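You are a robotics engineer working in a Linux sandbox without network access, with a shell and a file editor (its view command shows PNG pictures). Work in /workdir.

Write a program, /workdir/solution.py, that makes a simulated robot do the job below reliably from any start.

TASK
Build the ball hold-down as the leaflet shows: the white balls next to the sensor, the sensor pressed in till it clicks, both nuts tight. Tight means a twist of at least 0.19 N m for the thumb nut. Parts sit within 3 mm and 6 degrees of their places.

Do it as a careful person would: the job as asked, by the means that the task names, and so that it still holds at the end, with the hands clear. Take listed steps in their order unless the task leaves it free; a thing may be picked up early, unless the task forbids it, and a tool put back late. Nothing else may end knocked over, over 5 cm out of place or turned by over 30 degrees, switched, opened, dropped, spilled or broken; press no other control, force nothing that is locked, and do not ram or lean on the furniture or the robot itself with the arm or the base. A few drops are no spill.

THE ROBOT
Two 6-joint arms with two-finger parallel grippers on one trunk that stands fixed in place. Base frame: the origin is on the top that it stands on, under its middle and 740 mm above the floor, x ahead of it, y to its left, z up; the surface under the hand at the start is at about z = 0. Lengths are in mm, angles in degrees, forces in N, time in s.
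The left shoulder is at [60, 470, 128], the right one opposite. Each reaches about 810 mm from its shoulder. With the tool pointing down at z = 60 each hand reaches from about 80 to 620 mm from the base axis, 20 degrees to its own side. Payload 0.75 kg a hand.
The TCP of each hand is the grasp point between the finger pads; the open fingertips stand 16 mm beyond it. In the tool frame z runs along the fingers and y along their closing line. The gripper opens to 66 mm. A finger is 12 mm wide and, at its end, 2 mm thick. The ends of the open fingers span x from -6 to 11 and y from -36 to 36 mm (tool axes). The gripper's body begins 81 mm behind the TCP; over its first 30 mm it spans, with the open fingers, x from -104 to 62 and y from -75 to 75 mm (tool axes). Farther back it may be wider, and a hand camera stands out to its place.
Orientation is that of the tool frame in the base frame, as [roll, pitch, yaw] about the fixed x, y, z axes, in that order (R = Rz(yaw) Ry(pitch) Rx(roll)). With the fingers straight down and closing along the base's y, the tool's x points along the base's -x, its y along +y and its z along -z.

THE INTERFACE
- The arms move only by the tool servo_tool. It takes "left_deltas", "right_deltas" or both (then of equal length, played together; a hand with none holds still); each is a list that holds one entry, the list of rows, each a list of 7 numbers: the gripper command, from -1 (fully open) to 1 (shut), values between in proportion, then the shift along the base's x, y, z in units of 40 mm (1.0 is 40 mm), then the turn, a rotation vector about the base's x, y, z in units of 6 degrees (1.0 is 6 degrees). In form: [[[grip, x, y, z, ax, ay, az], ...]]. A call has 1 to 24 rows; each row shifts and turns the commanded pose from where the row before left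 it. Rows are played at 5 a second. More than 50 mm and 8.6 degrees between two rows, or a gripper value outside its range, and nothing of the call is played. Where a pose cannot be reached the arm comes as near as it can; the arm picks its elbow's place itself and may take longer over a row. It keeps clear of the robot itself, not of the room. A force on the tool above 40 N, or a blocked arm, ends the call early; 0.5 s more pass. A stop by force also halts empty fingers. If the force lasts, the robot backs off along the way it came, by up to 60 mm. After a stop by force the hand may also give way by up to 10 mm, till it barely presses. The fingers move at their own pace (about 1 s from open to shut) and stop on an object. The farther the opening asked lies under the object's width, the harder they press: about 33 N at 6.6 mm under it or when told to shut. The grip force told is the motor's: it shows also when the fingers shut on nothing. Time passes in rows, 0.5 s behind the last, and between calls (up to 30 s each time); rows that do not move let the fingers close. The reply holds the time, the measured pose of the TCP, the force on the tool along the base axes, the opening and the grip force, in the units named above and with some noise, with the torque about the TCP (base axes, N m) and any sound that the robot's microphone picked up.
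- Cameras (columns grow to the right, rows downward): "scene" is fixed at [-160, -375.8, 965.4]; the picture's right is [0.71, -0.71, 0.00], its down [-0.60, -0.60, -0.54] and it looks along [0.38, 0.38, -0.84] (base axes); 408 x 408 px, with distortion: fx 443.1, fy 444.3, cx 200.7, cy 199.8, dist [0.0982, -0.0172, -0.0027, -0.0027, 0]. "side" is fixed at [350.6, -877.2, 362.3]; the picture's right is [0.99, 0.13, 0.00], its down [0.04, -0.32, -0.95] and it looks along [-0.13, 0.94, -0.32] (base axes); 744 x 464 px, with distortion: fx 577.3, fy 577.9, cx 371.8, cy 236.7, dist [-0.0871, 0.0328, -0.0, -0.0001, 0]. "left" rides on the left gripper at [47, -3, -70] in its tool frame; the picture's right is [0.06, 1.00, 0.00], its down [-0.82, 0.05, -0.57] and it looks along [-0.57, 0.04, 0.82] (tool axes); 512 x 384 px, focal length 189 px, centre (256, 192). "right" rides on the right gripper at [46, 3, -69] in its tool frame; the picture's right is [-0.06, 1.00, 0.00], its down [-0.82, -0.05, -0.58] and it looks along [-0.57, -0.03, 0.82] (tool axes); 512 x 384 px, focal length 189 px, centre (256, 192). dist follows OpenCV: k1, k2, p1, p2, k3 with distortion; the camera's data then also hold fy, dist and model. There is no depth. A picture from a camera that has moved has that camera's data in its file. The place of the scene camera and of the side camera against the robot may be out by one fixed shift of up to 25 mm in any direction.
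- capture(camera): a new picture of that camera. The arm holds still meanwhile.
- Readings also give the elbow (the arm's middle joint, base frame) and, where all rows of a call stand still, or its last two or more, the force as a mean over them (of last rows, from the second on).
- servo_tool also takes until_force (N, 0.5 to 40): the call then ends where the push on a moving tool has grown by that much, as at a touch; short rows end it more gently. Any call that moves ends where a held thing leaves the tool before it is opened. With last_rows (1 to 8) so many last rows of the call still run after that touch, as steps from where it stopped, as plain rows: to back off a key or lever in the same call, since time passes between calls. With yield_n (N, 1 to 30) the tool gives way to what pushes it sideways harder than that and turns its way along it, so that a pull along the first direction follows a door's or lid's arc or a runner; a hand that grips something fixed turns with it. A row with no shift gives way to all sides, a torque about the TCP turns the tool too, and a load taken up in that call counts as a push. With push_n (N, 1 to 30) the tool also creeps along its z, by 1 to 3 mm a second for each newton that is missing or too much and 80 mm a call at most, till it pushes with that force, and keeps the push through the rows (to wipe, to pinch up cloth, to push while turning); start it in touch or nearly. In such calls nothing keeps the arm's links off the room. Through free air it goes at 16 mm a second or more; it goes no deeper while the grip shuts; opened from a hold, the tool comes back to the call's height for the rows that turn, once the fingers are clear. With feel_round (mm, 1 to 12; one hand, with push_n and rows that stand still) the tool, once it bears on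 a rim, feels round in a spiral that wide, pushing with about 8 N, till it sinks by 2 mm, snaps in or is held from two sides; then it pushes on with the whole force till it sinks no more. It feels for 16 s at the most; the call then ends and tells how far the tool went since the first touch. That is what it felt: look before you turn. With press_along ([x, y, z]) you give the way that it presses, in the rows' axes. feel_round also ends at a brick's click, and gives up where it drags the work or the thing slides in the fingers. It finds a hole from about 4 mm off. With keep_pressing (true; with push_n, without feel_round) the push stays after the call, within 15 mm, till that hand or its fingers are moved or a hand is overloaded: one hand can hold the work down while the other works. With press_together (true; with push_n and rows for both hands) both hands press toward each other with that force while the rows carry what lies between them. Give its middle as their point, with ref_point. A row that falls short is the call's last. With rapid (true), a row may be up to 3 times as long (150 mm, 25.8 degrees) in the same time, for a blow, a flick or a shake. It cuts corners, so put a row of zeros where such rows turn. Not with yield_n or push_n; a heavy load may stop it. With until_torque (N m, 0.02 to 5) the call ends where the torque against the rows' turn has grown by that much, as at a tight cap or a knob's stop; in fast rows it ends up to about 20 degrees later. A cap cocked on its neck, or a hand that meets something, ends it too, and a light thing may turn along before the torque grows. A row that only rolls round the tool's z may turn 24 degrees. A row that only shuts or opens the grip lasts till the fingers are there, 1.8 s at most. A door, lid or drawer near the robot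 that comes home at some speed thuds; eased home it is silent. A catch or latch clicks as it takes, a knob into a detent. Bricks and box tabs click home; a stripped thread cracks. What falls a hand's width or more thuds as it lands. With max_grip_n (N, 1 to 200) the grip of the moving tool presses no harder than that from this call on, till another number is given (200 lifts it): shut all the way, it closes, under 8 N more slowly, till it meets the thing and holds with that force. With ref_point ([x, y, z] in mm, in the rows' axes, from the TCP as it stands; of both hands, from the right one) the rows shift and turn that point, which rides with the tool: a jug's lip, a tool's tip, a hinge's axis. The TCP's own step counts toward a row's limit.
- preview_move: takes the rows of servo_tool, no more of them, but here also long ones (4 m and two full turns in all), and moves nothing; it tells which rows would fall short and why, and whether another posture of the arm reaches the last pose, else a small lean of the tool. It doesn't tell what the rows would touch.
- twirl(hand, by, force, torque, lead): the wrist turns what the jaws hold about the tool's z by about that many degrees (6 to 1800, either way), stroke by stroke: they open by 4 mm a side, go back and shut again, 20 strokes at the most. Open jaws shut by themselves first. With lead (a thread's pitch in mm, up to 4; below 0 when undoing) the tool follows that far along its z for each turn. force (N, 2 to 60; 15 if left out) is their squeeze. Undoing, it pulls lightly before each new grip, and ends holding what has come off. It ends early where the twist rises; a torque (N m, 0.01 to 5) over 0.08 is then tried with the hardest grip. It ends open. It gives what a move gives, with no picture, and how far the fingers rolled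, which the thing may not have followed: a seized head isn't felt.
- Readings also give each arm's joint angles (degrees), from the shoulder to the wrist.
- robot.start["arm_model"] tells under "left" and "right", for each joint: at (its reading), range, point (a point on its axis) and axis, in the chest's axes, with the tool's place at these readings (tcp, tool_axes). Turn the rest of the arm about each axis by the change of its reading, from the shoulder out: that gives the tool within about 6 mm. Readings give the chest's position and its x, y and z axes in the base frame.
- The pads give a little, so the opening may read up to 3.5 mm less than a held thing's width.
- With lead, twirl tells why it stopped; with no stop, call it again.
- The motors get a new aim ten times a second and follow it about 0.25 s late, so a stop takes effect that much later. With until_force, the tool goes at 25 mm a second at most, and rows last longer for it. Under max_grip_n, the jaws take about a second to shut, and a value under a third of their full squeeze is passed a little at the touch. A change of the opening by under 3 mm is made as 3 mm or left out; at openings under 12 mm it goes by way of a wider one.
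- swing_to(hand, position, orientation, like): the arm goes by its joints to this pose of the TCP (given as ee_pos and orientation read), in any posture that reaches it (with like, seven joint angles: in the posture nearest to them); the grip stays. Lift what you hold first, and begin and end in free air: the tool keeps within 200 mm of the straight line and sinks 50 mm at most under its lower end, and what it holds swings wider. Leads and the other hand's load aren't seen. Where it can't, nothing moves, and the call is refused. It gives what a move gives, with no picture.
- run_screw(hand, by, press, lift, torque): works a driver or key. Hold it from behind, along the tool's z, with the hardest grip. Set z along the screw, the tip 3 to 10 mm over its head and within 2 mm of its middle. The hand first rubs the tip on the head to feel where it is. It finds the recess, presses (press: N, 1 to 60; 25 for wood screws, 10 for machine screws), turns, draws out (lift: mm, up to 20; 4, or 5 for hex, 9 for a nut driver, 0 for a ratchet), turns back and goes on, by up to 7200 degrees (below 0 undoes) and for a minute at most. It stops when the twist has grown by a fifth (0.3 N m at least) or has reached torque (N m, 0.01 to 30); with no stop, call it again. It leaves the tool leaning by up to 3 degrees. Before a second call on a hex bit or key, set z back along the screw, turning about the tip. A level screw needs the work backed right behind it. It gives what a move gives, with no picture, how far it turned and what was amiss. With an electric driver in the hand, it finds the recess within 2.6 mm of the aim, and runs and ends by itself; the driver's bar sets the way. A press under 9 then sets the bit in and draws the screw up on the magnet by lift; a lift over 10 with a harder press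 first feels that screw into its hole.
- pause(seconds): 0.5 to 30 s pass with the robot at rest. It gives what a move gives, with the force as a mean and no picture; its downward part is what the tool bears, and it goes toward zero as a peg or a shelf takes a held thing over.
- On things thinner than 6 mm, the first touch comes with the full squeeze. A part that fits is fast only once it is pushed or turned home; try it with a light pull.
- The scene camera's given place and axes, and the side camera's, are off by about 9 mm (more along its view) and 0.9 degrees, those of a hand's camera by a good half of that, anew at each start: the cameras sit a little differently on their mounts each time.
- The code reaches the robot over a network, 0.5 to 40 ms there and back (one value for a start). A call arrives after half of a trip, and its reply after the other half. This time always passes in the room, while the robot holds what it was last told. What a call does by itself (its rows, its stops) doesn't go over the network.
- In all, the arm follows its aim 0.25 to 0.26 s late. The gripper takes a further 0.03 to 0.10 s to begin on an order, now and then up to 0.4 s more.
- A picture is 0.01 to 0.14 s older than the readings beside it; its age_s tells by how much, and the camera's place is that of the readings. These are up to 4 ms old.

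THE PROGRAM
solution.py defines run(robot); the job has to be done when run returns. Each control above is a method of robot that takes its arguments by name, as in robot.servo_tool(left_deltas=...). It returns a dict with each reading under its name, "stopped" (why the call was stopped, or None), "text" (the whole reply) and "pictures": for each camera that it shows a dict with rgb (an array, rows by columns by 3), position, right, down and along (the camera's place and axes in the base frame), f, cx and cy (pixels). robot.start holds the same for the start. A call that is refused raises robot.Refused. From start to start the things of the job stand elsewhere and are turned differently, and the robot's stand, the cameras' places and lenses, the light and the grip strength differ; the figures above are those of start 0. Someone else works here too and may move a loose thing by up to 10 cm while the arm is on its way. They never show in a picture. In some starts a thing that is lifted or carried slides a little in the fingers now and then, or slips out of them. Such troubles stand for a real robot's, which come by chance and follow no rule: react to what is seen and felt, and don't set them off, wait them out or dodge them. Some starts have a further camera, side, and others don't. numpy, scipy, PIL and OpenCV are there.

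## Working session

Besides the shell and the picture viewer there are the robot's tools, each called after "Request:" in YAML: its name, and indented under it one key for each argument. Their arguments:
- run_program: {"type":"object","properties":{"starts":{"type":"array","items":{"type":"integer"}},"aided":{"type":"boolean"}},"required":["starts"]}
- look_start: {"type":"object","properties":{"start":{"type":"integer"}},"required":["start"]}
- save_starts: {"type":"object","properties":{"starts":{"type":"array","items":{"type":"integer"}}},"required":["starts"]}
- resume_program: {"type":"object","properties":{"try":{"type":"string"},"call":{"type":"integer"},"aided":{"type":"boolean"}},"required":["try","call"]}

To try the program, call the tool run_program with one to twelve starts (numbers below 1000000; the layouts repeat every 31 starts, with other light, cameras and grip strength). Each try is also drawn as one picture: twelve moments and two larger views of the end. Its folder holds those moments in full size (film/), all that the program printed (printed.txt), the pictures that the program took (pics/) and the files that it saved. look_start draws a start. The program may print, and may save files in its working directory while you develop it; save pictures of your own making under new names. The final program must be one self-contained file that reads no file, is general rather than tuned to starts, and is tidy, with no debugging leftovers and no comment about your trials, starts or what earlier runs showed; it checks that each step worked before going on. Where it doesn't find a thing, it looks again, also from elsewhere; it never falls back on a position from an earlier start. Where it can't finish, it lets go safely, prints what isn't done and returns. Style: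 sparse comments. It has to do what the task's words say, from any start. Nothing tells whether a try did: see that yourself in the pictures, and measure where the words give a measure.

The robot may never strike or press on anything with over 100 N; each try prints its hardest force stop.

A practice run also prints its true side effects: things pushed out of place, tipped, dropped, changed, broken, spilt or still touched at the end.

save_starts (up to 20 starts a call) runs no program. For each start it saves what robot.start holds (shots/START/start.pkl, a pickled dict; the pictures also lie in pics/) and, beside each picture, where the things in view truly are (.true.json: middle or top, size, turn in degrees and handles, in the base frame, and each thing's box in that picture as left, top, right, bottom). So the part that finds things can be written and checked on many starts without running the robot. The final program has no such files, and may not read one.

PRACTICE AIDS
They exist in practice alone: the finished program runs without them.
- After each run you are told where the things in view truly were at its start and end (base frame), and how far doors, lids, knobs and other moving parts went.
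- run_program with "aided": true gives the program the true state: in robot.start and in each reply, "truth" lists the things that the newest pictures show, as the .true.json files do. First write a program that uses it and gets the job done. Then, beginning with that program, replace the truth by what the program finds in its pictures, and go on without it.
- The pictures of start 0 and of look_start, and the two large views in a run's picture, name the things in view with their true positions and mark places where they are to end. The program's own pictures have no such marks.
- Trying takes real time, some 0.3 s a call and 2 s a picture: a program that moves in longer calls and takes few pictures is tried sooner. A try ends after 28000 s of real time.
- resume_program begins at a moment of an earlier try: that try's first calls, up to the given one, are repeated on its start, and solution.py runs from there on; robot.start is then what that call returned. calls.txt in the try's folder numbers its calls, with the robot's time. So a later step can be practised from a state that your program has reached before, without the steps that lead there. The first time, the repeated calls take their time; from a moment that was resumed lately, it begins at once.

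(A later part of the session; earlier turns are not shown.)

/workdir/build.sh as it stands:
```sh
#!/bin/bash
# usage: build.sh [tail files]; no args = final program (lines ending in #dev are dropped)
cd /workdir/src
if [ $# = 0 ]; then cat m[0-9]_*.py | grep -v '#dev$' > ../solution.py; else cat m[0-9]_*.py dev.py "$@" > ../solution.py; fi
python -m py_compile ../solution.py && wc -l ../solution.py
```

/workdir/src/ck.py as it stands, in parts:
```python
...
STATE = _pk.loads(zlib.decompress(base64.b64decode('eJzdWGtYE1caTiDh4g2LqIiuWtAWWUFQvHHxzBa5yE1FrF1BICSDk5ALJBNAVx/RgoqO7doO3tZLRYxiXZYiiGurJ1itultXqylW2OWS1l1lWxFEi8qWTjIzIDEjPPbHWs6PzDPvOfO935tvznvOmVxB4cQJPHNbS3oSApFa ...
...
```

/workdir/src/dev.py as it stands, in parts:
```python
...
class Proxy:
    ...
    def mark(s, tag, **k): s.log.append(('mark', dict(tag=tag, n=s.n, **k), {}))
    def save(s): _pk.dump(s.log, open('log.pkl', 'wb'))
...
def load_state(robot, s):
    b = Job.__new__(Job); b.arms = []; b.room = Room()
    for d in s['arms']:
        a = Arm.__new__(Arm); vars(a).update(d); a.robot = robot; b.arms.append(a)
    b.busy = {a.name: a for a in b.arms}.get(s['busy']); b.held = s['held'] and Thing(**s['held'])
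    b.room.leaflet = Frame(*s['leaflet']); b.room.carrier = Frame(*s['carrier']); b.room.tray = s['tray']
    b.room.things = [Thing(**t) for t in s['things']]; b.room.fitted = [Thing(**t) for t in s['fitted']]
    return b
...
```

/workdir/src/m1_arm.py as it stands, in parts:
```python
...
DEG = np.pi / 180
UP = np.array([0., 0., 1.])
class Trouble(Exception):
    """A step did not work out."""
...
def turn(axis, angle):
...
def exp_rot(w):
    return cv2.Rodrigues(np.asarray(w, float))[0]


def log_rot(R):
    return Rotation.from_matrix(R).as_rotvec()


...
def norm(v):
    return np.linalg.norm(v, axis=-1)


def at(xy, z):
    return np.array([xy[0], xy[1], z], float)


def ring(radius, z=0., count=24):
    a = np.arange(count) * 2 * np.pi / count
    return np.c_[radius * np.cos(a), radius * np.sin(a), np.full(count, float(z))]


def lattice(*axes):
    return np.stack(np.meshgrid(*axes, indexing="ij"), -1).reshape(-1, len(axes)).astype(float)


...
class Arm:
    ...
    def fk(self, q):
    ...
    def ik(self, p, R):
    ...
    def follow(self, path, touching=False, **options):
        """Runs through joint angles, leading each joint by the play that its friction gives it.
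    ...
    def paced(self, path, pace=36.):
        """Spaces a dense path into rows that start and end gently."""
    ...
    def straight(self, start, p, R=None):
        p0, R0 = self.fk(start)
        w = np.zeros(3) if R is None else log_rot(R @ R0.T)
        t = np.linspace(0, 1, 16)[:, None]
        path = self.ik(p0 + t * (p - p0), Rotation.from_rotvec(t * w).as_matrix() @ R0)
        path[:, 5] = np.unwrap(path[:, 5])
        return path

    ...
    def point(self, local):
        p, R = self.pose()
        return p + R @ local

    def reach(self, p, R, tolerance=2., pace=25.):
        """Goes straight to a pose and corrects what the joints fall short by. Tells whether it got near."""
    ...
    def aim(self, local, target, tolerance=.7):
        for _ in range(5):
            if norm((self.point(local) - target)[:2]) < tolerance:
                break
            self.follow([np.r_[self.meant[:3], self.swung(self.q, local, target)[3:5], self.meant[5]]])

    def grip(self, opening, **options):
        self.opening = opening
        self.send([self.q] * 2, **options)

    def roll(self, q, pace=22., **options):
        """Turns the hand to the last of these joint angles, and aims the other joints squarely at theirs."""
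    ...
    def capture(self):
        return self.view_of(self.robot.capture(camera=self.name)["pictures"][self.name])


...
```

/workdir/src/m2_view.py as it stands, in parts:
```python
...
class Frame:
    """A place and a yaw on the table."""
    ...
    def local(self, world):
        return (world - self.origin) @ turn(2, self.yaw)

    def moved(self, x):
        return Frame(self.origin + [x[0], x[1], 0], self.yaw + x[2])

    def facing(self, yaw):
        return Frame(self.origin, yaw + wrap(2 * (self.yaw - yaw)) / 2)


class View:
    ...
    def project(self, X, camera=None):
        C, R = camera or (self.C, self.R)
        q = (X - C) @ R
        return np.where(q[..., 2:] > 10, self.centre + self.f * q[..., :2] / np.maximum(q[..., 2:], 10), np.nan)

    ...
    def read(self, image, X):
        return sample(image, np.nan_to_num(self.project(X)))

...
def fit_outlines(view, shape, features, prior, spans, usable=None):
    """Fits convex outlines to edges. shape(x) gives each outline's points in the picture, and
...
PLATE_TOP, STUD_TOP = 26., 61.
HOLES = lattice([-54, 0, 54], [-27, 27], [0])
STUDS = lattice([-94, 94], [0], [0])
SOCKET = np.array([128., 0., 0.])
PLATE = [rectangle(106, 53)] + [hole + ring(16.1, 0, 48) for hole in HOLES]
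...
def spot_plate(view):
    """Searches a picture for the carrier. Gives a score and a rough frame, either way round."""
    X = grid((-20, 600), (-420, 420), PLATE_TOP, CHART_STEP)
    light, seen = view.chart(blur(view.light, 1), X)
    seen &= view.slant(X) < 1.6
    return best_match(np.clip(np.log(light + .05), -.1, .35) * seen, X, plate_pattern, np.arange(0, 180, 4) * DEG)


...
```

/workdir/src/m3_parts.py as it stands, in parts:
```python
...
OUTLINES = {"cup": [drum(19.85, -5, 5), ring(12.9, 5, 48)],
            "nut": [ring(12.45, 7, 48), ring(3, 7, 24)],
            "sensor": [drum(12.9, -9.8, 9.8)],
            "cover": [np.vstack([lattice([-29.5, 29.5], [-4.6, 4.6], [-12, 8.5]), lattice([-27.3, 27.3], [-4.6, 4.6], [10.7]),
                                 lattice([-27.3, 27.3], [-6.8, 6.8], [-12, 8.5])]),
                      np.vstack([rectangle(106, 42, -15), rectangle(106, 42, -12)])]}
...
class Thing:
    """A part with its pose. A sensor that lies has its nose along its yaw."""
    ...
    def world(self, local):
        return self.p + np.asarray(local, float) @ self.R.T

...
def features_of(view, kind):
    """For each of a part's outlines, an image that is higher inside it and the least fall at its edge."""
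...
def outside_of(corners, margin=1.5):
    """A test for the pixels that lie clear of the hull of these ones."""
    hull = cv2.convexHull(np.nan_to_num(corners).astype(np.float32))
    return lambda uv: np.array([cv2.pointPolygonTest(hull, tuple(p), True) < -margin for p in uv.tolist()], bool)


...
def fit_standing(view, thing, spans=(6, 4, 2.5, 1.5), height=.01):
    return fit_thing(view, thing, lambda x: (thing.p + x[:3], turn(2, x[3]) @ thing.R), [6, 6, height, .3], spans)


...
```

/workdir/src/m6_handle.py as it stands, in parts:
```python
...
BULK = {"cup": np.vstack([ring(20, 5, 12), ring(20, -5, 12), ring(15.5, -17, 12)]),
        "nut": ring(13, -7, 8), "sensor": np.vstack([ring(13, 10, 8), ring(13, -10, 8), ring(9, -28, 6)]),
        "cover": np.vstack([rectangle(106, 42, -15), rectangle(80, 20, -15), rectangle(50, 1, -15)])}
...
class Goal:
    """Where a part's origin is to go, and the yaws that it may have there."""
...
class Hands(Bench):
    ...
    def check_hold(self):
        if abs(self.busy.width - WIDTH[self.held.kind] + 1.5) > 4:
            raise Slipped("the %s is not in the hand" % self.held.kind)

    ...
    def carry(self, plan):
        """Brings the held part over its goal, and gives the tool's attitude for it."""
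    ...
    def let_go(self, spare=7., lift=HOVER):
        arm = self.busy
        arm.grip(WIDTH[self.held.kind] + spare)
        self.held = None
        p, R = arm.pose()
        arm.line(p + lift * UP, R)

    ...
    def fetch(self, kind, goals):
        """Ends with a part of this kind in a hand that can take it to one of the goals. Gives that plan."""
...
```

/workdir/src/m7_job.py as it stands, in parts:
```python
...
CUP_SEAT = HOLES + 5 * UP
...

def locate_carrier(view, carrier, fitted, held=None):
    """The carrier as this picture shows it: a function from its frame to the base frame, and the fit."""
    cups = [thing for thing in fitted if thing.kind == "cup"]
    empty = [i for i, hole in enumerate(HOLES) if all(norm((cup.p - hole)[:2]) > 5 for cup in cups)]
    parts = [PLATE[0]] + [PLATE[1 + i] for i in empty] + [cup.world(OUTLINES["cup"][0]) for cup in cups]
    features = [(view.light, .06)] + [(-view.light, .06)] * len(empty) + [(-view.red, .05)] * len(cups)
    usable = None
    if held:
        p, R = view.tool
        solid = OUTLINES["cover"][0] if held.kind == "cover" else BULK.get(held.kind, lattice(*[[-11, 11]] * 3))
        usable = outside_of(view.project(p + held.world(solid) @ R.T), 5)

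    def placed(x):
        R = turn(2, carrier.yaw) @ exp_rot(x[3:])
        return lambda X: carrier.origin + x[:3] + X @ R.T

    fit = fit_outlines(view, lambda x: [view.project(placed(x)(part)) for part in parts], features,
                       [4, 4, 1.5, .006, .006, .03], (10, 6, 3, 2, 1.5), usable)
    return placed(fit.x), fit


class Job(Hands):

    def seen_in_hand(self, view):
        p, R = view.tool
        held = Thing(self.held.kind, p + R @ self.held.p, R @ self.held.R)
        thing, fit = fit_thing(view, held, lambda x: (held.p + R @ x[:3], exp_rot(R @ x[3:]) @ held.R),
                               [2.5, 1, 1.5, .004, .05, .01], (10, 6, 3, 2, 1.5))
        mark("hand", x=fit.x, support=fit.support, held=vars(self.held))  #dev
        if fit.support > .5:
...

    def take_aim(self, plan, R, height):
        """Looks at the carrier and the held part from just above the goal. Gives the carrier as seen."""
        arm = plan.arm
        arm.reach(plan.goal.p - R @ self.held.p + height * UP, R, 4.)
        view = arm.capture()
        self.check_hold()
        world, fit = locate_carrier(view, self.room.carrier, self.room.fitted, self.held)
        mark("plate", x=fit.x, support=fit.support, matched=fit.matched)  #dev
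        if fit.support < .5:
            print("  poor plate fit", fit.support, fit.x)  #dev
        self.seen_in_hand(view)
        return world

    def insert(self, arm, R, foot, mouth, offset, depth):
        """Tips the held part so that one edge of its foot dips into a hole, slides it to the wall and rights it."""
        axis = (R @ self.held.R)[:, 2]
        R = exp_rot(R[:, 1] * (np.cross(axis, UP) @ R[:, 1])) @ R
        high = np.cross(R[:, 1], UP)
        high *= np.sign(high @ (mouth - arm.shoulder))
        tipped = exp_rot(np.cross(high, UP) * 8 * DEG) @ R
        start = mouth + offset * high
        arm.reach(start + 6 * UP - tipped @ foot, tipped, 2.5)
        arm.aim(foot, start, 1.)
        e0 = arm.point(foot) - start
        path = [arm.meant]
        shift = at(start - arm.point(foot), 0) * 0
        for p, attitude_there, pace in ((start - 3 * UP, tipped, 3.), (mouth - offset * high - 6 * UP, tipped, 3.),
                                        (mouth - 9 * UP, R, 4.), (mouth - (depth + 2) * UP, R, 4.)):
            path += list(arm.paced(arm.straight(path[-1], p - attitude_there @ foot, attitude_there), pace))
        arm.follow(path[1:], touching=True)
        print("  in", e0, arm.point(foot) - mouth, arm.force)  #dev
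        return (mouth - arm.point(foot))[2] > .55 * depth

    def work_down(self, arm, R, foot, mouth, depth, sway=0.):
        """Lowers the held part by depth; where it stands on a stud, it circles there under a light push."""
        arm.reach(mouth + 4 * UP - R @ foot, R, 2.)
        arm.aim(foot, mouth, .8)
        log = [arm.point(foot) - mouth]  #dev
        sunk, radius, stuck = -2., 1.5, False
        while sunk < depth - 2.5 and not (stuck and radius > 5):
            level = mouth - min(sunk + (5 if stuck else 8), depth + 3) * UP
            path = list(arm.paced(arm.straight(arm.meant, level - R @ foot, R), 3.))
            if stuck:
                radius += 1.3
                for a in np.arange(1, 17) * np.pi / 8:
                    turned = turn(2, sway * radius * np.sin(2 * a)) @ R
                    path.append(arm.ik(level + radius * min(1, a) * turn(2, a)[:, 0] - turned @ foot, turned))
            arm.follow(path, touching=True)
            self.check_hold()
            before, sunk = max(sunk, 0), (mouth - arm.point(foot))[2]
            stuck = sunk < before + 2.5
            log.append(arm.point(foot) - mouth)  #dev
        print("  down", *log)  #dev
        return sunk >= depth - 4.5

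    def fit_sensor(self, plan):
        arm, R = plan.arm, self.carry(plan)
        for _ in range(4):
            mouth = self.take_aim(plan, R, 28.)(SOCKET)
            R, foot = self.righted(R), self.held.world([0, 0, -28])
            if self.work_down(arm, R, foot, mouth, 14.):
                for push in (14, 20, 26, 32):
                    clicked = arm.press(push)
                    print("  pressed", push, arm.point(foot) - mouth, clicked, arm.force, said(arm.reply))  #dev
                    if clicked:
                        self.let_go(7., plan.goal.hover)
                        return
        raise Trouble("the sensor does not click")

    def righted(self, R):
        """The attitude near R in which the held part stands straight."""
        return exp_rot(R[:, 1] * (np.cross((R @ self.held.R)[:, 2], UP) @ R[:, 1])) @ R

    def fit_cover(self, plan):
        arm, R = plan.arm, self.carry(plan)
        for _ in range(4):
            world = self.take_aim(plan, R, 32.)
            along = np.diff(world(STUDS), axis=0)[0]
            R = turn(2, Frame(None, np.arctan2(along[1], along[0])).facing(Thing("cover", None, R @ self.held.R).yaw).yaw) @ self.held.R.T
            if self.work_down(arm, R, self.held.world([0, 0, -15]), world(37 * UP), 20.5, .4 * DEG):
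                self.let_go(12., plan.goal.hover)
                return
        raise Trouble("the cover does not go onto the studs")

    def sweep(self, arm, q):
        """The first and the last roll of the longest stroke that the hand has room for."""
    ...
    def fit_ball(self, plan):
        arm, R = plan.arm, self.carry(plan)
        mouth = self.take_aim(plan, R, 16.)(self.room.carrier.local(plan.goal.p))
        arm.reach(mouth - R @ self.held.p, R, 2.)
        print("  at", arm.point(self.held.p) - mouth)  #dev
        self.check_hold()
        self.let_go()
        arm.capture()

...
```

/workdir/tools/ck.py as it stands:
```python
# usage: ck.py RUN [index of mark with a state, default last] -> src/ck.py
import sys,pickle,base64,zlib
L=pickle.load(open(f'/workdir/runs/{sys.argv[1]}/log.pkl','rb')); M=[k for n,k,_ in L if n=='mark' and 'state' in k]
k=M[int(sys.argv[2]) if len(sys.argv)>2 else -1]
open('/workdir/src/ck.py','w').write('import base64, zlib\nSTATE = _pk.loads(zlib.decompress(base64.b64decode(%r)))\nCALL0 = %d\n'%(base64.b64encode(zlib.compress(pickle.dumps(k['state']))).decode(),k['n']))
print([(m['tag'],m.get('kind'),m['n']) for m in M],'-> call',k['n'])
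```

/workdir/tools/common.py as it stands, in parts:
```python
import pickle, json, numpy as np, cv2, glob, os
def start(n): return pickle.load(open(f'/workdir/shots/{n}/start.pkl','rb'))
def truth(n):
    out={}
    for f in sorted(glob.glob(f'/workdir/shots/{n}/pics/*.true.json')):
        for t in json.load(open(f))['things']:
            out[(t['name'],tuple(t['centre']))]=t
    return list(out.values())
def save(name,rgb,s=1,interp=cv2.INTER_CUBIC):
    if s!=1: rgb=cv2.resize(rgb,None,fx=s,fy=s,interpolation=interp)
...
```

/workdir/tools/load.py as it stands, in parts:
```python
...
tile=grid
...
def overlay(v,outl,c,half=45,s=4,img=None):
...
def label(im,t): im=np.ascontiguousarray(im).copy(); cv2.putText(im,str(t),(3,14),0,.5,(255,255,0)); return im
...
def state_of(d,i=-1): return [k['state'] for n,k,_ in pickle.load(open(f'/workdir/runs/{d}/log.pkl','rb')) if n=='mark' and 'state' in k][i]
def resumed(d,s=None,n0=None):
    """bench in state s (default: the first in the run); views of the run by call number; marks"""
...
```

View /workdir/v/a.png

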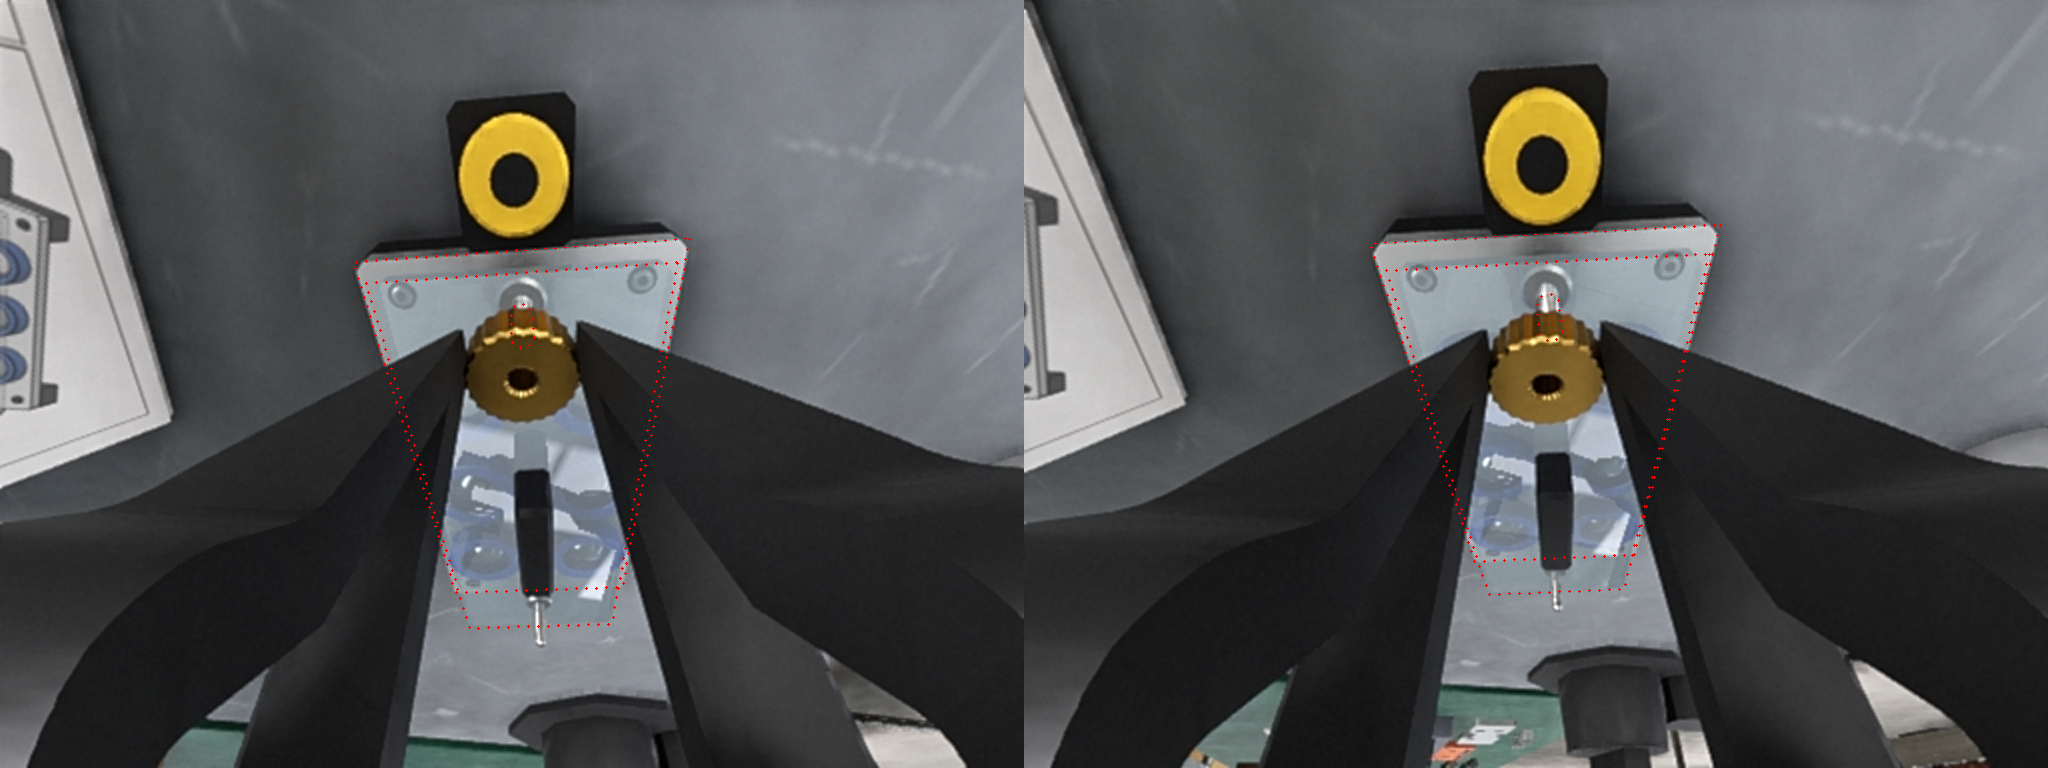

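```bash
cd /workdir
python - <<'EOF'
f='src/m7_job.py'
s=open(f).read()
a=s.index('def locate_carrier'); b=s.index('class Job')
s=s[:a]+'''def locate_carrier(view, carrier, fitted, held=None):
    """The carrier as this picture shows it, as a Thing, or None if it is not near the given frame."""
    covered = any(thing.kind == "cover" for thing in fitted)
    cups = [thing for thing in fitted if thing.kind == "cup"]
    empty = [i for i, hole in enumerate(HOLES) if all(norm((cup.p - hole)[:2]) > 5 for cup in cups)]
    cups = [] if covered else cups
    parts = [PLATE[0]] + [PLATE[1 + i] for i in empty] + [cup.world(OUTLINES["cup"][0]) for cup in cups]
    features = [(view.light, .06)] + [(-view.light, .06)] * len(empty) + [(-view.red, .05)] * len(cups)
    for sensor in [thing for thing in fitted if thing.kind == "sensor"]:
        parts, features = parts + [sensor.world(OUTLINES["sensor"][0])], features + features_of(view, "sensor")
    usable = None
    if held:
        p, R = view.tool
        solid = OUTLINES["cover"][0] if held.kind == "cover" else BULK.get(held.kind, lattice(*[[-11, 11]] * 3))
        usable = outside_of(view.project(p + held.world(solid) @ R.T), 5)

    def placed(x):
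        return Thing("carrier", carrier.origin + x[:3], turn(2, carrier.yaw) @ exp_rot(x[3:]))

    fit = fit_outlines(view, lambda x: [view.project(placed(x).world(part)) for part in parts], features,
                       [4, 4, 1.5, .006, .006, .03], (10, 6, 3, 2, 1.5), usable)
    mark("plate", x=fit.x, support=fit.support, matched=fit.matched, seen=fit.seen)  #dev
    return placed(fit.x) if fit.support > .5 and fit.matched.sum() > 60 else None


'''+s[b:]
a=s.index('    def take_aim'); b=s.index('    def insert')
s=s[:a]+'''    def follow_carrier(self, view):
        """The carrier as this picture shows it, or None. The room's frame of it follows."""
        room = self.room
        seen = locate_carrier(view, room.carrier, room.fitted, self.held)
        if not seen:
            rough = spot_plate(view)[1]
            seen = rough and locate_carrier(view, rough.facing(room.carrier.yaw), room.fitted, self.held)
        if seen:
            room.carrier = Frame(at(seen.p, PLATE_TOP), seen.yaw)
        return seen

    def take_aim(self, plan, R, height):
        """Looks at the carrier and the held part from just above the goal. Gives the carrier as seen."""
        arm = plan.arm
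        arm.reach(self.room.carrier.world(plan.goal.place) - R @ self.held.p + height * UP, R, 4.)
        view = arm.capture()
        self.check_hold()
        seen = self.follow_carrier(view)
        if not seen:
            raise Trouble("the carrier is not where it was")
        self.seen_in_hand(view)
        return seen.world

'''+s[b:]
a=s.index('    def work_down'); b=s.index('    def fit_sensor')
s=s[:a]+'''    def work_down(self, arm, R, foot, mouth, depth, circles=0):
        """Lowers the held part from the mouth by about depth. Where it is held up, it circles under a light push."""
        arm.reach(mouth + 3.5 * UP - R @ foot, R, 1.5)
        arm.aim(foot, mouth, .6)
        sunk, stalls = (mouth - arm.point(foot))[2], 0
        p, R = arm.fk(arm.meant)
        mouth_meant = p + R @ foot + sunk * UP
        log = [arm.point(foot) - mouth]  #dev
        while sunk < depth - 2.5 and stalls < circles + 2:
            level = mouth_meant - min(max(sunk, -1) + (7 if stalls == 1 else 5), depth + 4) * UP
            path = list(arm.paced(arm.straight(arm.meant, level - R @ foot, R), 3.))
            for a in np.arange(1, 17) * np.pi / 8 if stalls > 1 else []:
                radius = 1.6 * stalls * min(1, a, 6.4 - a)
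                turned = turn(2, .4 * DEG * radius * np.sin(2 * a)) @ R
                path.append(arm.ik(level + radius * turn(2, a)[:, 0] - turned @ foot, turned))
            arm.follow(path, touching=True)
            self.check_hold()
            before, sunk = max(sunk, -1), (mouth - arm.point(foot))[2]
            stalls = stalls + 1 if sunk < before + 1.5 else 0
            log.append(arm.point(foot) - mouth)  #dev
        print("  down", self.held.kind, *np.array(log) @ R * [1, 1, -1])  #dev
        return sunk >= depth - 4.5

'''+s[b:]
s=s.replace('world(37 * UP), 20.5, .4 * DEG)','world(37 * UP), 20.5, 2)').replace('self.take_aim(plan, R, 16.)(self.room.carrier.local(plan.goal.p))','self.take_aim(plan, R, 35.)(plan.goal.place + 19 * UP)')
open(f,'w').write(s)
EOF
cat > src/x4.py <<'EOF'
def run(robot):
    robot = Proxy(robot)
    try:
        b = load_state(robot, STATE); c = b.room.carrier
        plan = b.fetch("nut", [Goal(c.world(s + 28 * UP), ("plate", "studs"), place=s + 28 * UP, hover=24., tilts=(0,)) for s in STUDS])
        arm, R = plan.arm, b.carry(plan)
        def tru(): return ' '.join('%d %d %d y%d t%d' % (*t['centre'], t['yaw'], t['tilt']) for t in robot.truth if (t['name'] == 'thumb nut' and t['centre'][2] > 30) or t['name'] == 'ball carrier')
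        for off in [(1.5, 0), (0, 0), (3, 0), (1.5, 1.5), (1.5, -1.5), (-1, 0), (4, 0), (1.5, 2.5), (1.5, -2.5), (1.5, 0), (1.5, 0), (1.5, 0)]:
            mouth = b.take_aim(plan, R, 22.)(plan.goal.place * [1, 1, 0] + 36.5 * UP); foot = b.held.world([0, 0, -7])
            R = b.righted(R); print(off, end='')
            ok = b.work_down(arm, R, foot, mouth + R @ at(off, 0), 9.); print('      ', ok, tru())
        if not ok: return
        seat = np.array([0, 0, 13.])
        nut = Thing("nut", arm.point(b.held.p), np.eye(3))
        first, last = b.sweep(arm, arm.q)
        def T(): return 'T %.2f lag %.2f' % (arm.twist, (arm.command[5] + arm.offset[5] - arm.q[5]) / DEG)
        def over(roll): return np.r_[arm.ik(nut.p + seat, R)[:5], roll]
        def regrip(roll):
            nonlocal nut
            arm.grip(40.); arm.roll(over(roll)); e0 = arm.point(seat) - nut.p
            for k in range(3):
                nut, fit = fit_standing(arm.capture(), nut, (10, 6, 3, 2, 1.5), 2.)
                e = arm.point(seat) - nut.p
                if norm(e[:2]) < 1.2 and abs(e[2]) < 2: break
                arm.follow([over(roll)])
            print('back', e0, k, e, 'nut', nut.p, '%.2f' % fit.support, T(), tru())
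        for s in range(8):
            regrip(first)
            arm.grip(0., max_grip_n=5); ok = arm.roll(over(last))
            print('   fwd %.0f' % (arm.q[5] / DEG), arm.point(seat) - nut.p, T(), arm.width, arm.reply[arm.name + '_gripper_force'], tru(), arm.reply['stopped'] or '', arm.reply.get('heard', ''))
            if arm.twist > .12: break
        regrip(first)
        arm.grip(0., max_grip_n=200)
        for i in range(14):
            arm.roll(np.r_[arm.meant[:5], arm.meant[5] + 4 * DEG])
            print('      %.1f' % (arm.q[5] / DEG), T(), tru(), arm.reply.get('heard', ''))
            if arm.twist > .45: break
        b.let_go(14., 24.); arm.capture()
    except Exception: _tb.print_exc()
    finally: robot.save()
EOF
./build.sh ck.py x4.py
```

```text
1567 ../solution.py
```

Request:
resume_program:
  try: "025_start29"
  call: 301
  aided: true

```text
start 29: the program ran to its end; ended at 723 s after 220 calls; force stops 0; side effects: none; picture: runs/028_start29/film.png
truly, at the start (base frame, mm): ball carrier middle [298.0, 12.0, 31.0], turned -69.0 degrees; ball cup middle [94.0, 75.0, 11.0], turned -105.0 degrees; ball cup middle [117.0, -96.0, 11.0], turned 33.0 degrees; ball cup middle [236.0, 200.0, 11.0], turned -109.0 degrees; ball cup middle [212.0, 424.0, 11.0], turned -54.0 degrees; ball cup middle [540.0, 135.0, 11.0], turned -130.0 degrees; ball cup middle [447.0, 110.0, 11.0], turned -42.0 degrees; steel ball middle [290.0, -270.0, 22.0], turned -90.0 degrees; steel ball middle [178.0, -158.0, 13.0], turned 85.0 degrees; steel ball middle [296.0, -334.0, 25.0], turned 148.0 degrees; steel ball middle [126.0, -256.0, 13.0], turned -11.0 degrees; nylon ball middle [422.0, -111.0, 13.0], turned -97.0 degrees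; nylon ball middle [174.0, -232.0, 13.0], turned -177.0 degrees; ball cover middle [390.0, 271.0, 14.0], turned -87.0 degrees; thumb nut middle [394.0, -208.0, 7.0], turned 150.0 degrees; thumb nut middle [433.0, -334.0, 7.0], turned -120.0 degrees
truly, at the end (base frame, mm): ball carrier middle [298.0, 15.0, 31.0], turned -69.0 degrees; ball cup middle [266.0, 24.0, 25.0], turned -75.0 degrees; ball cup middle [335.0, -7.0, 25.0], turned 32.0 degrees; ball cup middle [297.0, 94.0, 25.0], turned -108.0 degrees; ball cup middle [316.0, 43.0, 25.0], turned -65.0 degrees; ball cup middle [285.0, -27.0, 25.0], turned -67.0 degrees; ball cup middle [246.0, 74.0, 25.0], turned 51.0 degrees; steel ball middle [316.0, 43.0, 23.0], turned -73.0 degrees; steel ball middle [266.0, 24.0, 23.0], turned 64.0 degrees; steel ball middle [297.0, 94.0, 23.0], turned -128.0 degrees; steel ball middle [246.0, 74.0, 23.0], turned 25.0 degrees; nylon ball middle [285.0, -27.0, 23.0], turned -143.0 degrees; nylon ball middle [335.0, -7.0, 23.0], turned -140.0 degrees; ball cover middle [290.0, 34.0, 54.0], turned -69.0 degrees; thumb nut middle [311.0, -13.0, 58.0], turned 120.0 degrees; thumb nut middle [433.0, -334.0, 7.0], turned -120.0 degrees
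323 -39 58 y141 t90 stopped in row 10 (right hand): the held thing left the tool; the commanded pose is now the measured one 
back [-1.7  4.3  1.6] 2 [-4.9  0.6 -0.7] nut [323.3 -49.   61. ] 0.04 T 0.05 lag 0.23 300 17 31 y-68 t0 313 -11 58 y121 t90
   fwd 149 [0.4 3.2 0.9] T 0.03 lag 0.49 0.0 4.7 298 15 31 y-69 t0 312 -14 58 y120 t90  
back [0.3 3.1 0.1] 2 [-5.7  0.6 -9.7] nut [335.3 -42.2  72.6] 0.12 T -0.01 lag 0.13 298 15 31 y-69 t0 311 -13 58 y120 t90
   fwd 150 [-0.1  5.1  0.8] T 0.01 lag 0.33 0.0 17.0 298 15 31 y-69 t0 311 -13 58 y120 t90  
back [-0.1  3.9  0.3] 2 [-3.1  2.9 -1.3] nut [345.1 -38.8  85. ] 0.19 T -0.01 lag -0.53 298 15 31 y-69 t0 311 -13 58 y120 t90
   fwd 149 [ 0.5  3.7 -0.4] T 0.05 lag 0.80 0.0 0.1 298 15 31 y-69 t0 311 -13 58 y120 t90  
back [ 0.3  3.7 -0.4] 2 [-0.6  3.2 -0.2] nut [346.4 -38.5  85.2] 0.19 T -0.04 lag -0.17 298 15 31 y-69 t0 311 -13 58 y120 t90
   fwd 149 [-1.9  3.8 -0. ] T -0.02 lag 0.99 0.0 0.0 298 15 31 y-69 t0 311 -13 58 y120 t90  
back [-1.3  3.2  0.3] 2 [0.4 2.4 1.4] nut [346.4 -38.9  85.5] 0.15 T 0.00 lag -0.01 298 15 31 y-69 t0 311 -13 58 y120 t90
   fwd 149 [-2.9  3.6  4.3] T 0.01 lag 0.61 0.0 0.1 298 15 31 y-69 t0 311 -13 58 y120 t90  
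back [-1.6  5.3  4.3] 2 [-1.6  3.1 -0.5] nut [346.1 -38.3  85. ] 0.17 T -0.03 lag -0.61 298 15 31 y-69 t0 311 -13 58 y120 t90
   fwd 149 [-0.8  5.8  4.5] T 0.04 lag 1.08 0.0 15.5 298 15 31 y-69 t0 311 -13 58 y120 t90  
back [-1.   3.9  4.1] 2 [-0.5  2.9  2. ] nut [346.4 -38.6  86.2] 0.18 T 0.05 lag 0.32 298 15 31 y-69 t0 311 -13 58 y120 t90
      -146.6 T 0.03 lag 0.38 298 15 31 y-69 t0 311 -13 58 y120 t90 
      -142.5 T 0.03 lag 0.25 298 15 31 y-69 t0 311 -13 58 y120 t90 
      -138.6 T 0.03 lag 0.36 298 15 31 y-69 t0 311 -13 58 y120 t90 
      -134.6 T 0.04 lag 0.34 298 15 31 y-69 t0 311 -13 58 y120 t90 
      -130.6 T 0.06 lag 0.34 298 15 31 y-69 t0 311 -13 58 y120 t90 
      -126.6 T 0.05 lag 0.35 298 15 31 y-69 t0 311 -13 58 y120 t90 
      -122.7 T 0.02 lag 0.45 298 15 31 y-69 t0 311 -13 58 y120 t90 
      -118.9 T 0.03 lag 0.65 298 15 31 y-69 t0 311 -13 58 y120 t90 
      -115.1 T -0.01 lag 0.86 298 15 31 y-69 t0 311 -13 58 y120 t90 
      -110.8 T 0.05 lag 0.54 298 15 31 y-69 t0 311 -13 58 y120 t90 
      -106.6 T 0.02 lag 0.40 298 15 31 y-69 t0 311 -13 58 y120 t90 
      -102.7 T 0.04 lag 0.47 298 15 31 y-69 t0 311 -13 58 y120 t90 
      -98.6 T -0.01 lag 0.38 298 15 31 y-69 t0 311 -13 58 y120 t90 
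      -94.4 T 0.02 lag 0.13 298 15 31 y-69 t0 311 -13 58 y120 t90
```

```bash
cd /workdir; head -32 runs/028_start29/printed.txt | cut -c1-170
```

```text
(1.5, 0)  down nut [ 0.2 -0.1  3. ] [ 1.5 -0.5 -4.9] [ 1.7 -0.3 -9.8]
       True 299 12 31 y-69 t0 325 -58 58 y170 t0
(0, 0)  down nut [-0.6  0.3  2.6] [-1.1 -0.8 -1.8] [-2.1 -0.8 -2.3] [-2.9 -0.8 -3.3]
       False 297 12 31 y-70 t0 322 -54 67 y167 t10
(3, 0)  down nut [-0.4 -0.2  2.6] [ 0.4  0.3 -2.6] [ 0.7  0.  -4.9] [ 1.  -0.1 -5.7] [ 1.   0.  -6.1]
       True 297 12 31 y-70 t0 322 -57 61 y167 t16
(1.5, 1.5)  down nut [0.2 0.5 3.6] [-0.9 -0.5  0.4] [-1.3 -0.9 -0.2]
       False 297 11 31 y-70 t0 320 -54 67 y167 t15
(1.5, -1.5)  down nut [-0.3 -0.1  3.5] [-3.5 -0.6  0.4] [-4.5 -1.  -0.9]
       False 297 11 31 y-70 t0 321 -49 66 y167 t19
(-1, 0)  down nut [0.2 0.1 3.4] [-2.  -1.4 -1.8] [-2.5 -1.6 -3.1] [-3.4 -1.7 -4.6]
       False 297 11 31 y-70 t0 320 -48 64 y168 t29
(4, 0)  down nut [-0.6 -0.5  2.2] [-0.  -0.6 -3.1] [ 0.3 -0.6 -3.9] [ 2.2 -0.3 -6.4]
       True 297 11 31 y-70 t0 322 -57 62 y167 t23
(1.5, 2.5)  down nut [-0.9  0.3  2.5] [-0.2 -0.9 -2.9] [-0.4 -2.6 -3.6] [-0.7 -2.8 -3.7]
       False 297 11 31 y-70 t0 320 -53 66 y167 t23
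(1.5, -2.5)  down nut [0.2 0.2 0.4] [-0.1 -0.9 -1.4] [-0.1 -1.3 -2.5] [-1.8 -1.7 -3.5]
       False 297 11 31 y-70 t0 324 -50 66 y167 t24
(1.5, 0)  down nut [-1.4 -0.2  5.2] [ 1.1  0.5 -3.2] [ 0.9  0.  -3.7] [ 0.4 -0.  -4.1]
       False 297 11 31 y-70 t0 320 -53 66 y168 t27
(1.5, 0)  down nut [-1.5 -0.4  5.5] [ 1.1 -0.2 -4.1] [ 0.6 -0.2 -5.5] [ 0.5 -0.4 -6.7]
       True 297 11 31 y-70 t0 321 -53 64 y171 t39
(1.5, 0)  down nut [-0.5 -0.2  3.9] [ 0.8 -0.4 -2.9] [ 1.5 -0.3 -6.4]
       True 297 11 31 y-70 t0 321 -54 64 y171 t39
back [-2.4  4.1  0.1] 2 [-2.6  3.2  0.5] nut [319.1 -62.   64.2] 0.22 T -0.01 lag 0.40 297 11 31 y-70 t0 321 -54 63 y172 t40
   fwd 149 [-3.   2.2  0.4] T 0.00 lag 0.83 14.5 2.8 300 17 31 y-68 t0 317 -59 61 y-113 t76  
back [-0.8  4.3  1.1] 2 [-0.6  2.4 -0.6] nut [316.4 -58.1  59.3] 0.45 T 0.01 lag 0.19 300 17 31 y-68 t0 316 -58 58 y-94 t90
   fwd 39 [-3.1  3.9  1.5] T -0.03 lag 0.00 0.0 0.1 300 17 31 y-68 t0 323 -39 58 y141 t90 stopped in row 10 (right hand): the held thing left the tool; the commanded pose
back [-1.7  4.3  1.6] 2 [-4.9  0.6 -0.7] nut [323.3 -49.   61. ] 0.04 T 0.05 lag 0.23 300 17 31 y-68 t0 313 -11 58 y121 t90
   fwd 149 [0.4 3.2 0.9] T 0.03 lag 0.49 0.0 4.7 298 15 31 y-69 t0 312 -14 58 y120 t90  
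back [0.3 3.1 0.1] 2 [-5.7  0.6 -9.7] nut [335.3 -42.2  72.6] 0.12 T -0.01 lag 0.13 298 15 31 y-69 t0 311 -13 58 y120 t90
   fwd 150 [-0.1  5.1  0.8] T 0.01 lag 0.33 0.0 17.0 298 15 31 y-69 t0 311 -13 58 y120 t90  
```

```bash
cd /workdir/tools
cat > t.py <<'EOF'
from load import *
def study(d,s=None,n0=0):
    b=resumed(d,s or state_of(d,-1),n0); last=None
    for m in b.marks:
        if m['tag']=='hand' and m['held']['kind'] in('nut','sensor','cover'):
            v=b.V[m['n']]; p,R=v.tool; h=Thing(**m['held']); T=v.truth
            c=[t for t in T if t['name']=='ball carrier'][0]; yaw=c['yaw']*DEG; C=Frame(at(np.array(c['centre'])-19.5*turn(2,yaw)[:,0],26),yaw)
            cups=np.array([t['centre'] for t in T if t['name']=='ball cup' and t['centre'][2]>20])
            if len(cups)==6:
                H=C.world(HOLES); E=np.array([cups[norm(cups-x).argmin()] for x in H]); r=least_squares(lambda x:(C.moved(x).world(HOLES)-E)[:,:2].ravel(),np.zeros(3)); C=C.moved(r.x)
            fitted=[Thing('cup',x,np.eye(3)) for x in CUP_SEAT]+[Thing('sensor',SOCKET+10*UP,np.eye(3))]*(h.kind!='sensor' and '024_start29' not in d)+[Thing('cover',29*UP,np.eye(3))]*(h.kind=='nut')
            seen=locate_carrier(v,C,fitted,h)
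            if not seen: continue
            pl=SOCKET if h.kind=='sensor' else 35*UP if h.kind=='cover' else min(STUDS+35*UP,key=lambda x:norm(C.world(x)-p))
            out=f"{d} {m['n']} {h.kind} goal {(seen.world(pl)-C.world(pl))@R*[1,1,-1]} tilt {log_rot(R.T@seen.R@turn(2,-seen.yaw)@R)[:2]/DEG}"
            if h.kind=='nut':
                t=min([t for t in T if t['name']=='thumb nut'],key=lambda t:norm(t['centre']-p)); out+=f" nut before {(p+R@h.p-t['centre'])@R*[1,1,-1]} fit {m['x'][:3]*[1,1,-1]} {m['x'][4]/DEG:.0f} true tilt {t['tilt']} sup {m['support']:.2f}"
            print(out)
study('024_start13'); study('024_start29'); s=state_of('025_start29',-1); study('025_start29',s,237); study('028_start29',s,301)
EOF
python t.py | cut -c1-200
```

```text
024_start13 251 sensor goal [-2.75  1.93 -2.55] tilt [-0.32 -0.48]
024_start13 256 sensor goal [-0.53  1.5  -1.34] tilt [-0.32 -0.37]
024_start13 266 sensor goal [ 0.24  2.27 -0.92] tilt [-0.25 -0.34]
024_start13 272 sensor goal [-0.34  2.09 -1.18] tilt [-0.15 -0.4 ]
024_start13 286 cover goal [ 1.54 -2.78 -0.85] tilt [-0.5 -0.1]
024_start13 307 nut goal [ 1.84 -2.98 -0.62] tilt [ 0.27 -0.04] nut before [ 2.77 -2.79  2.52] fit [ 0.21 -0.41 -2.14] 2 true tilt 0 sup 0.88
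024_start13 352 nut goal [-1.4   2.34  0.31] tilt [0.27 0.72] nut before [0.6  1.62 1.03] fit [-0.27  0.04 -1.42] -0 true tilt 1 sup 0.81
024_start29 271 sensor goal [-0.19  2.36 -0.97] tilt [-0.01 -0.06]
024_start29 276 sensor goal [-0.01  2.85 -0.42] tilt [-0.1   0.03]
024_start29 284 sensor goal [ 0.24  2.82 -0.3 ] tilt [-0.04  0.02]
024_start29 295 sensor goal [-0.27  2.57 -0.84] tilt [ 0.01 -0.05]
024_start29 315 nut goal [2.65 0.73 0.38] tilt [0.36 0.13] nut before [3.81 1.07 1.27] fit [-0.34 -0.27 -0.34] 0 true tilt 1 sup 0.89
024_start29 387 nut goal [ 0.6  -2.45 -0.42] tilt [-0.12  0.09] nut before [ 1.41 -3.14 -3.32] fit [1.24 0.06 4.44] 2 true tilt 1 sup 0.73
025_start29 274 sensor goal [-0.25  2.1  -0.95] tilt [-0.11 -0.03]
025_start29 293 cover goal [-0.38 -2.56 -1.12] tilt [-0.1  0.1]
028_start29 311 nut goal [0.12 1.66 0.2 ] tilt [-0.04  0.3 ] nut before [0.84 2.55 1.7 ] fit [ 1.13 -0.12 -0.71] 3 true tilt 0 sup 0.92
028_start29 321 nut goal [0.13 2.33 0.68] tilt [-0.03  0.34] nut before [2.58 2.02 2.62] fit [-0.59  0.05 -0.96] 1 true tilt 1 sup 0.92
028_start29 331 nut goal [0.02 2.38 0.15] tilt [-0.07  0.26] nut before [0.7  2.14 0.29] fit [ 3.31 -0.09  2.63] -5 true tilt 11 sup 0.64
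028_start29 340 nut goal [0.   2.32 0.35] tilt [-0.08  0.54] nut before [4.7  2.38 2.82] fit [ 0.43 -0.02  0.62] 1 true tilt 15 sup 0.59
028_start29 345 nut goal [0.21 2.16 0.37] tilt [-0.07  0.37] nut before [5.01 2.6  3.08] fit [ 0.92 -0.    1.13] 3 true tilt 17 sup 0.59
028_start29 351 nut goal [0.07 2.18 0.46] tilt [-0.12  0.51] nut before [5.91 1.99 4.32] fit [-0.33  0.   -0.85] 2 true tilt 20 sup 0.68
028_start29 359 nut goal [0.06 2.19 0.53] tilt [-0.06  0.35] nut before [5.21 1.73 1.78] fit [ 0.59 -0.03 -0.34] 9 true tilt 30 sup 0.52
028_start29 367 nut goal [0.09 2.75 0.43] tilt [-0.12  0.22] nut before [5.92 2.49 1.33] fit [0.04 0.44 0.53] -0 true tilt 24 sup 0.41
028_start29 374 nut goal [0.06 2.62 0.34] tilt [-0.11  0.16] nut before [6.29 2.24 1.68] fit [-0.35  0.3   0.06] -1 true tilt 24 sup 0.41
028_start29 385 nut goal [-0.26  2.69  0.33] tilt [-0.14  0.22] nut before [5.47 2.77 2.06] fit [-0.17  0.51  0.02] 0 true tilt 24 sup 0.48
028_start29 396 nut goal [-0.15  2.59  0.44] tilt [-0.12  0.15] nut before [5.98 2.79 1.29] fit [-0.87  0.37 -2.92] 4 true tilt 27 sup 0.38
028_start29 408 nut goal [-0.03  2.52  0.25] tilt [-0.11  0.14] nut before [5.3  1.69 0.66] fit [ 0.17  0.54 -0.54] 8 true tilt 39 sup 0.40
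```

```bash
cd /workdir/tools; cat > t.py <<'EOF'
from load import *
s=state_of('025_start29',-1); b=resumed('028_start29',s,301); b2=resumed('024_start13',state_of('024_start13',-1))
ims=[]
for bb,n in ((b,311),(b,331),(b,359),(b2,307),(b2,352),(b,304)):
    v=bb.V[n]; p,R=v.tool; M=[m for m in bb.marks if m['tag']=='hand' and m['n']==n]
    if M: m=M[0]; h=Thing(**m['held']); t=Thing('nut',p+R@(h.p+m['x'][:3]),exp_rot(R@m['x'][3:])@R@h.R)
    else: t=fit_standing(v,[x for x in b.room.things if x.kind=='nut' and x.p[1]>-250][0],height=2.5)[0]
    ims.append(label(overlay(v,[v.project(t.world(o)) for o in OUTLINES['nut']+[ring(12.45,-7,48)]],t.p,42,7),n))
save('a.png',tile(ims,3))
EOF
python t.py
```

```text
(no output)
```

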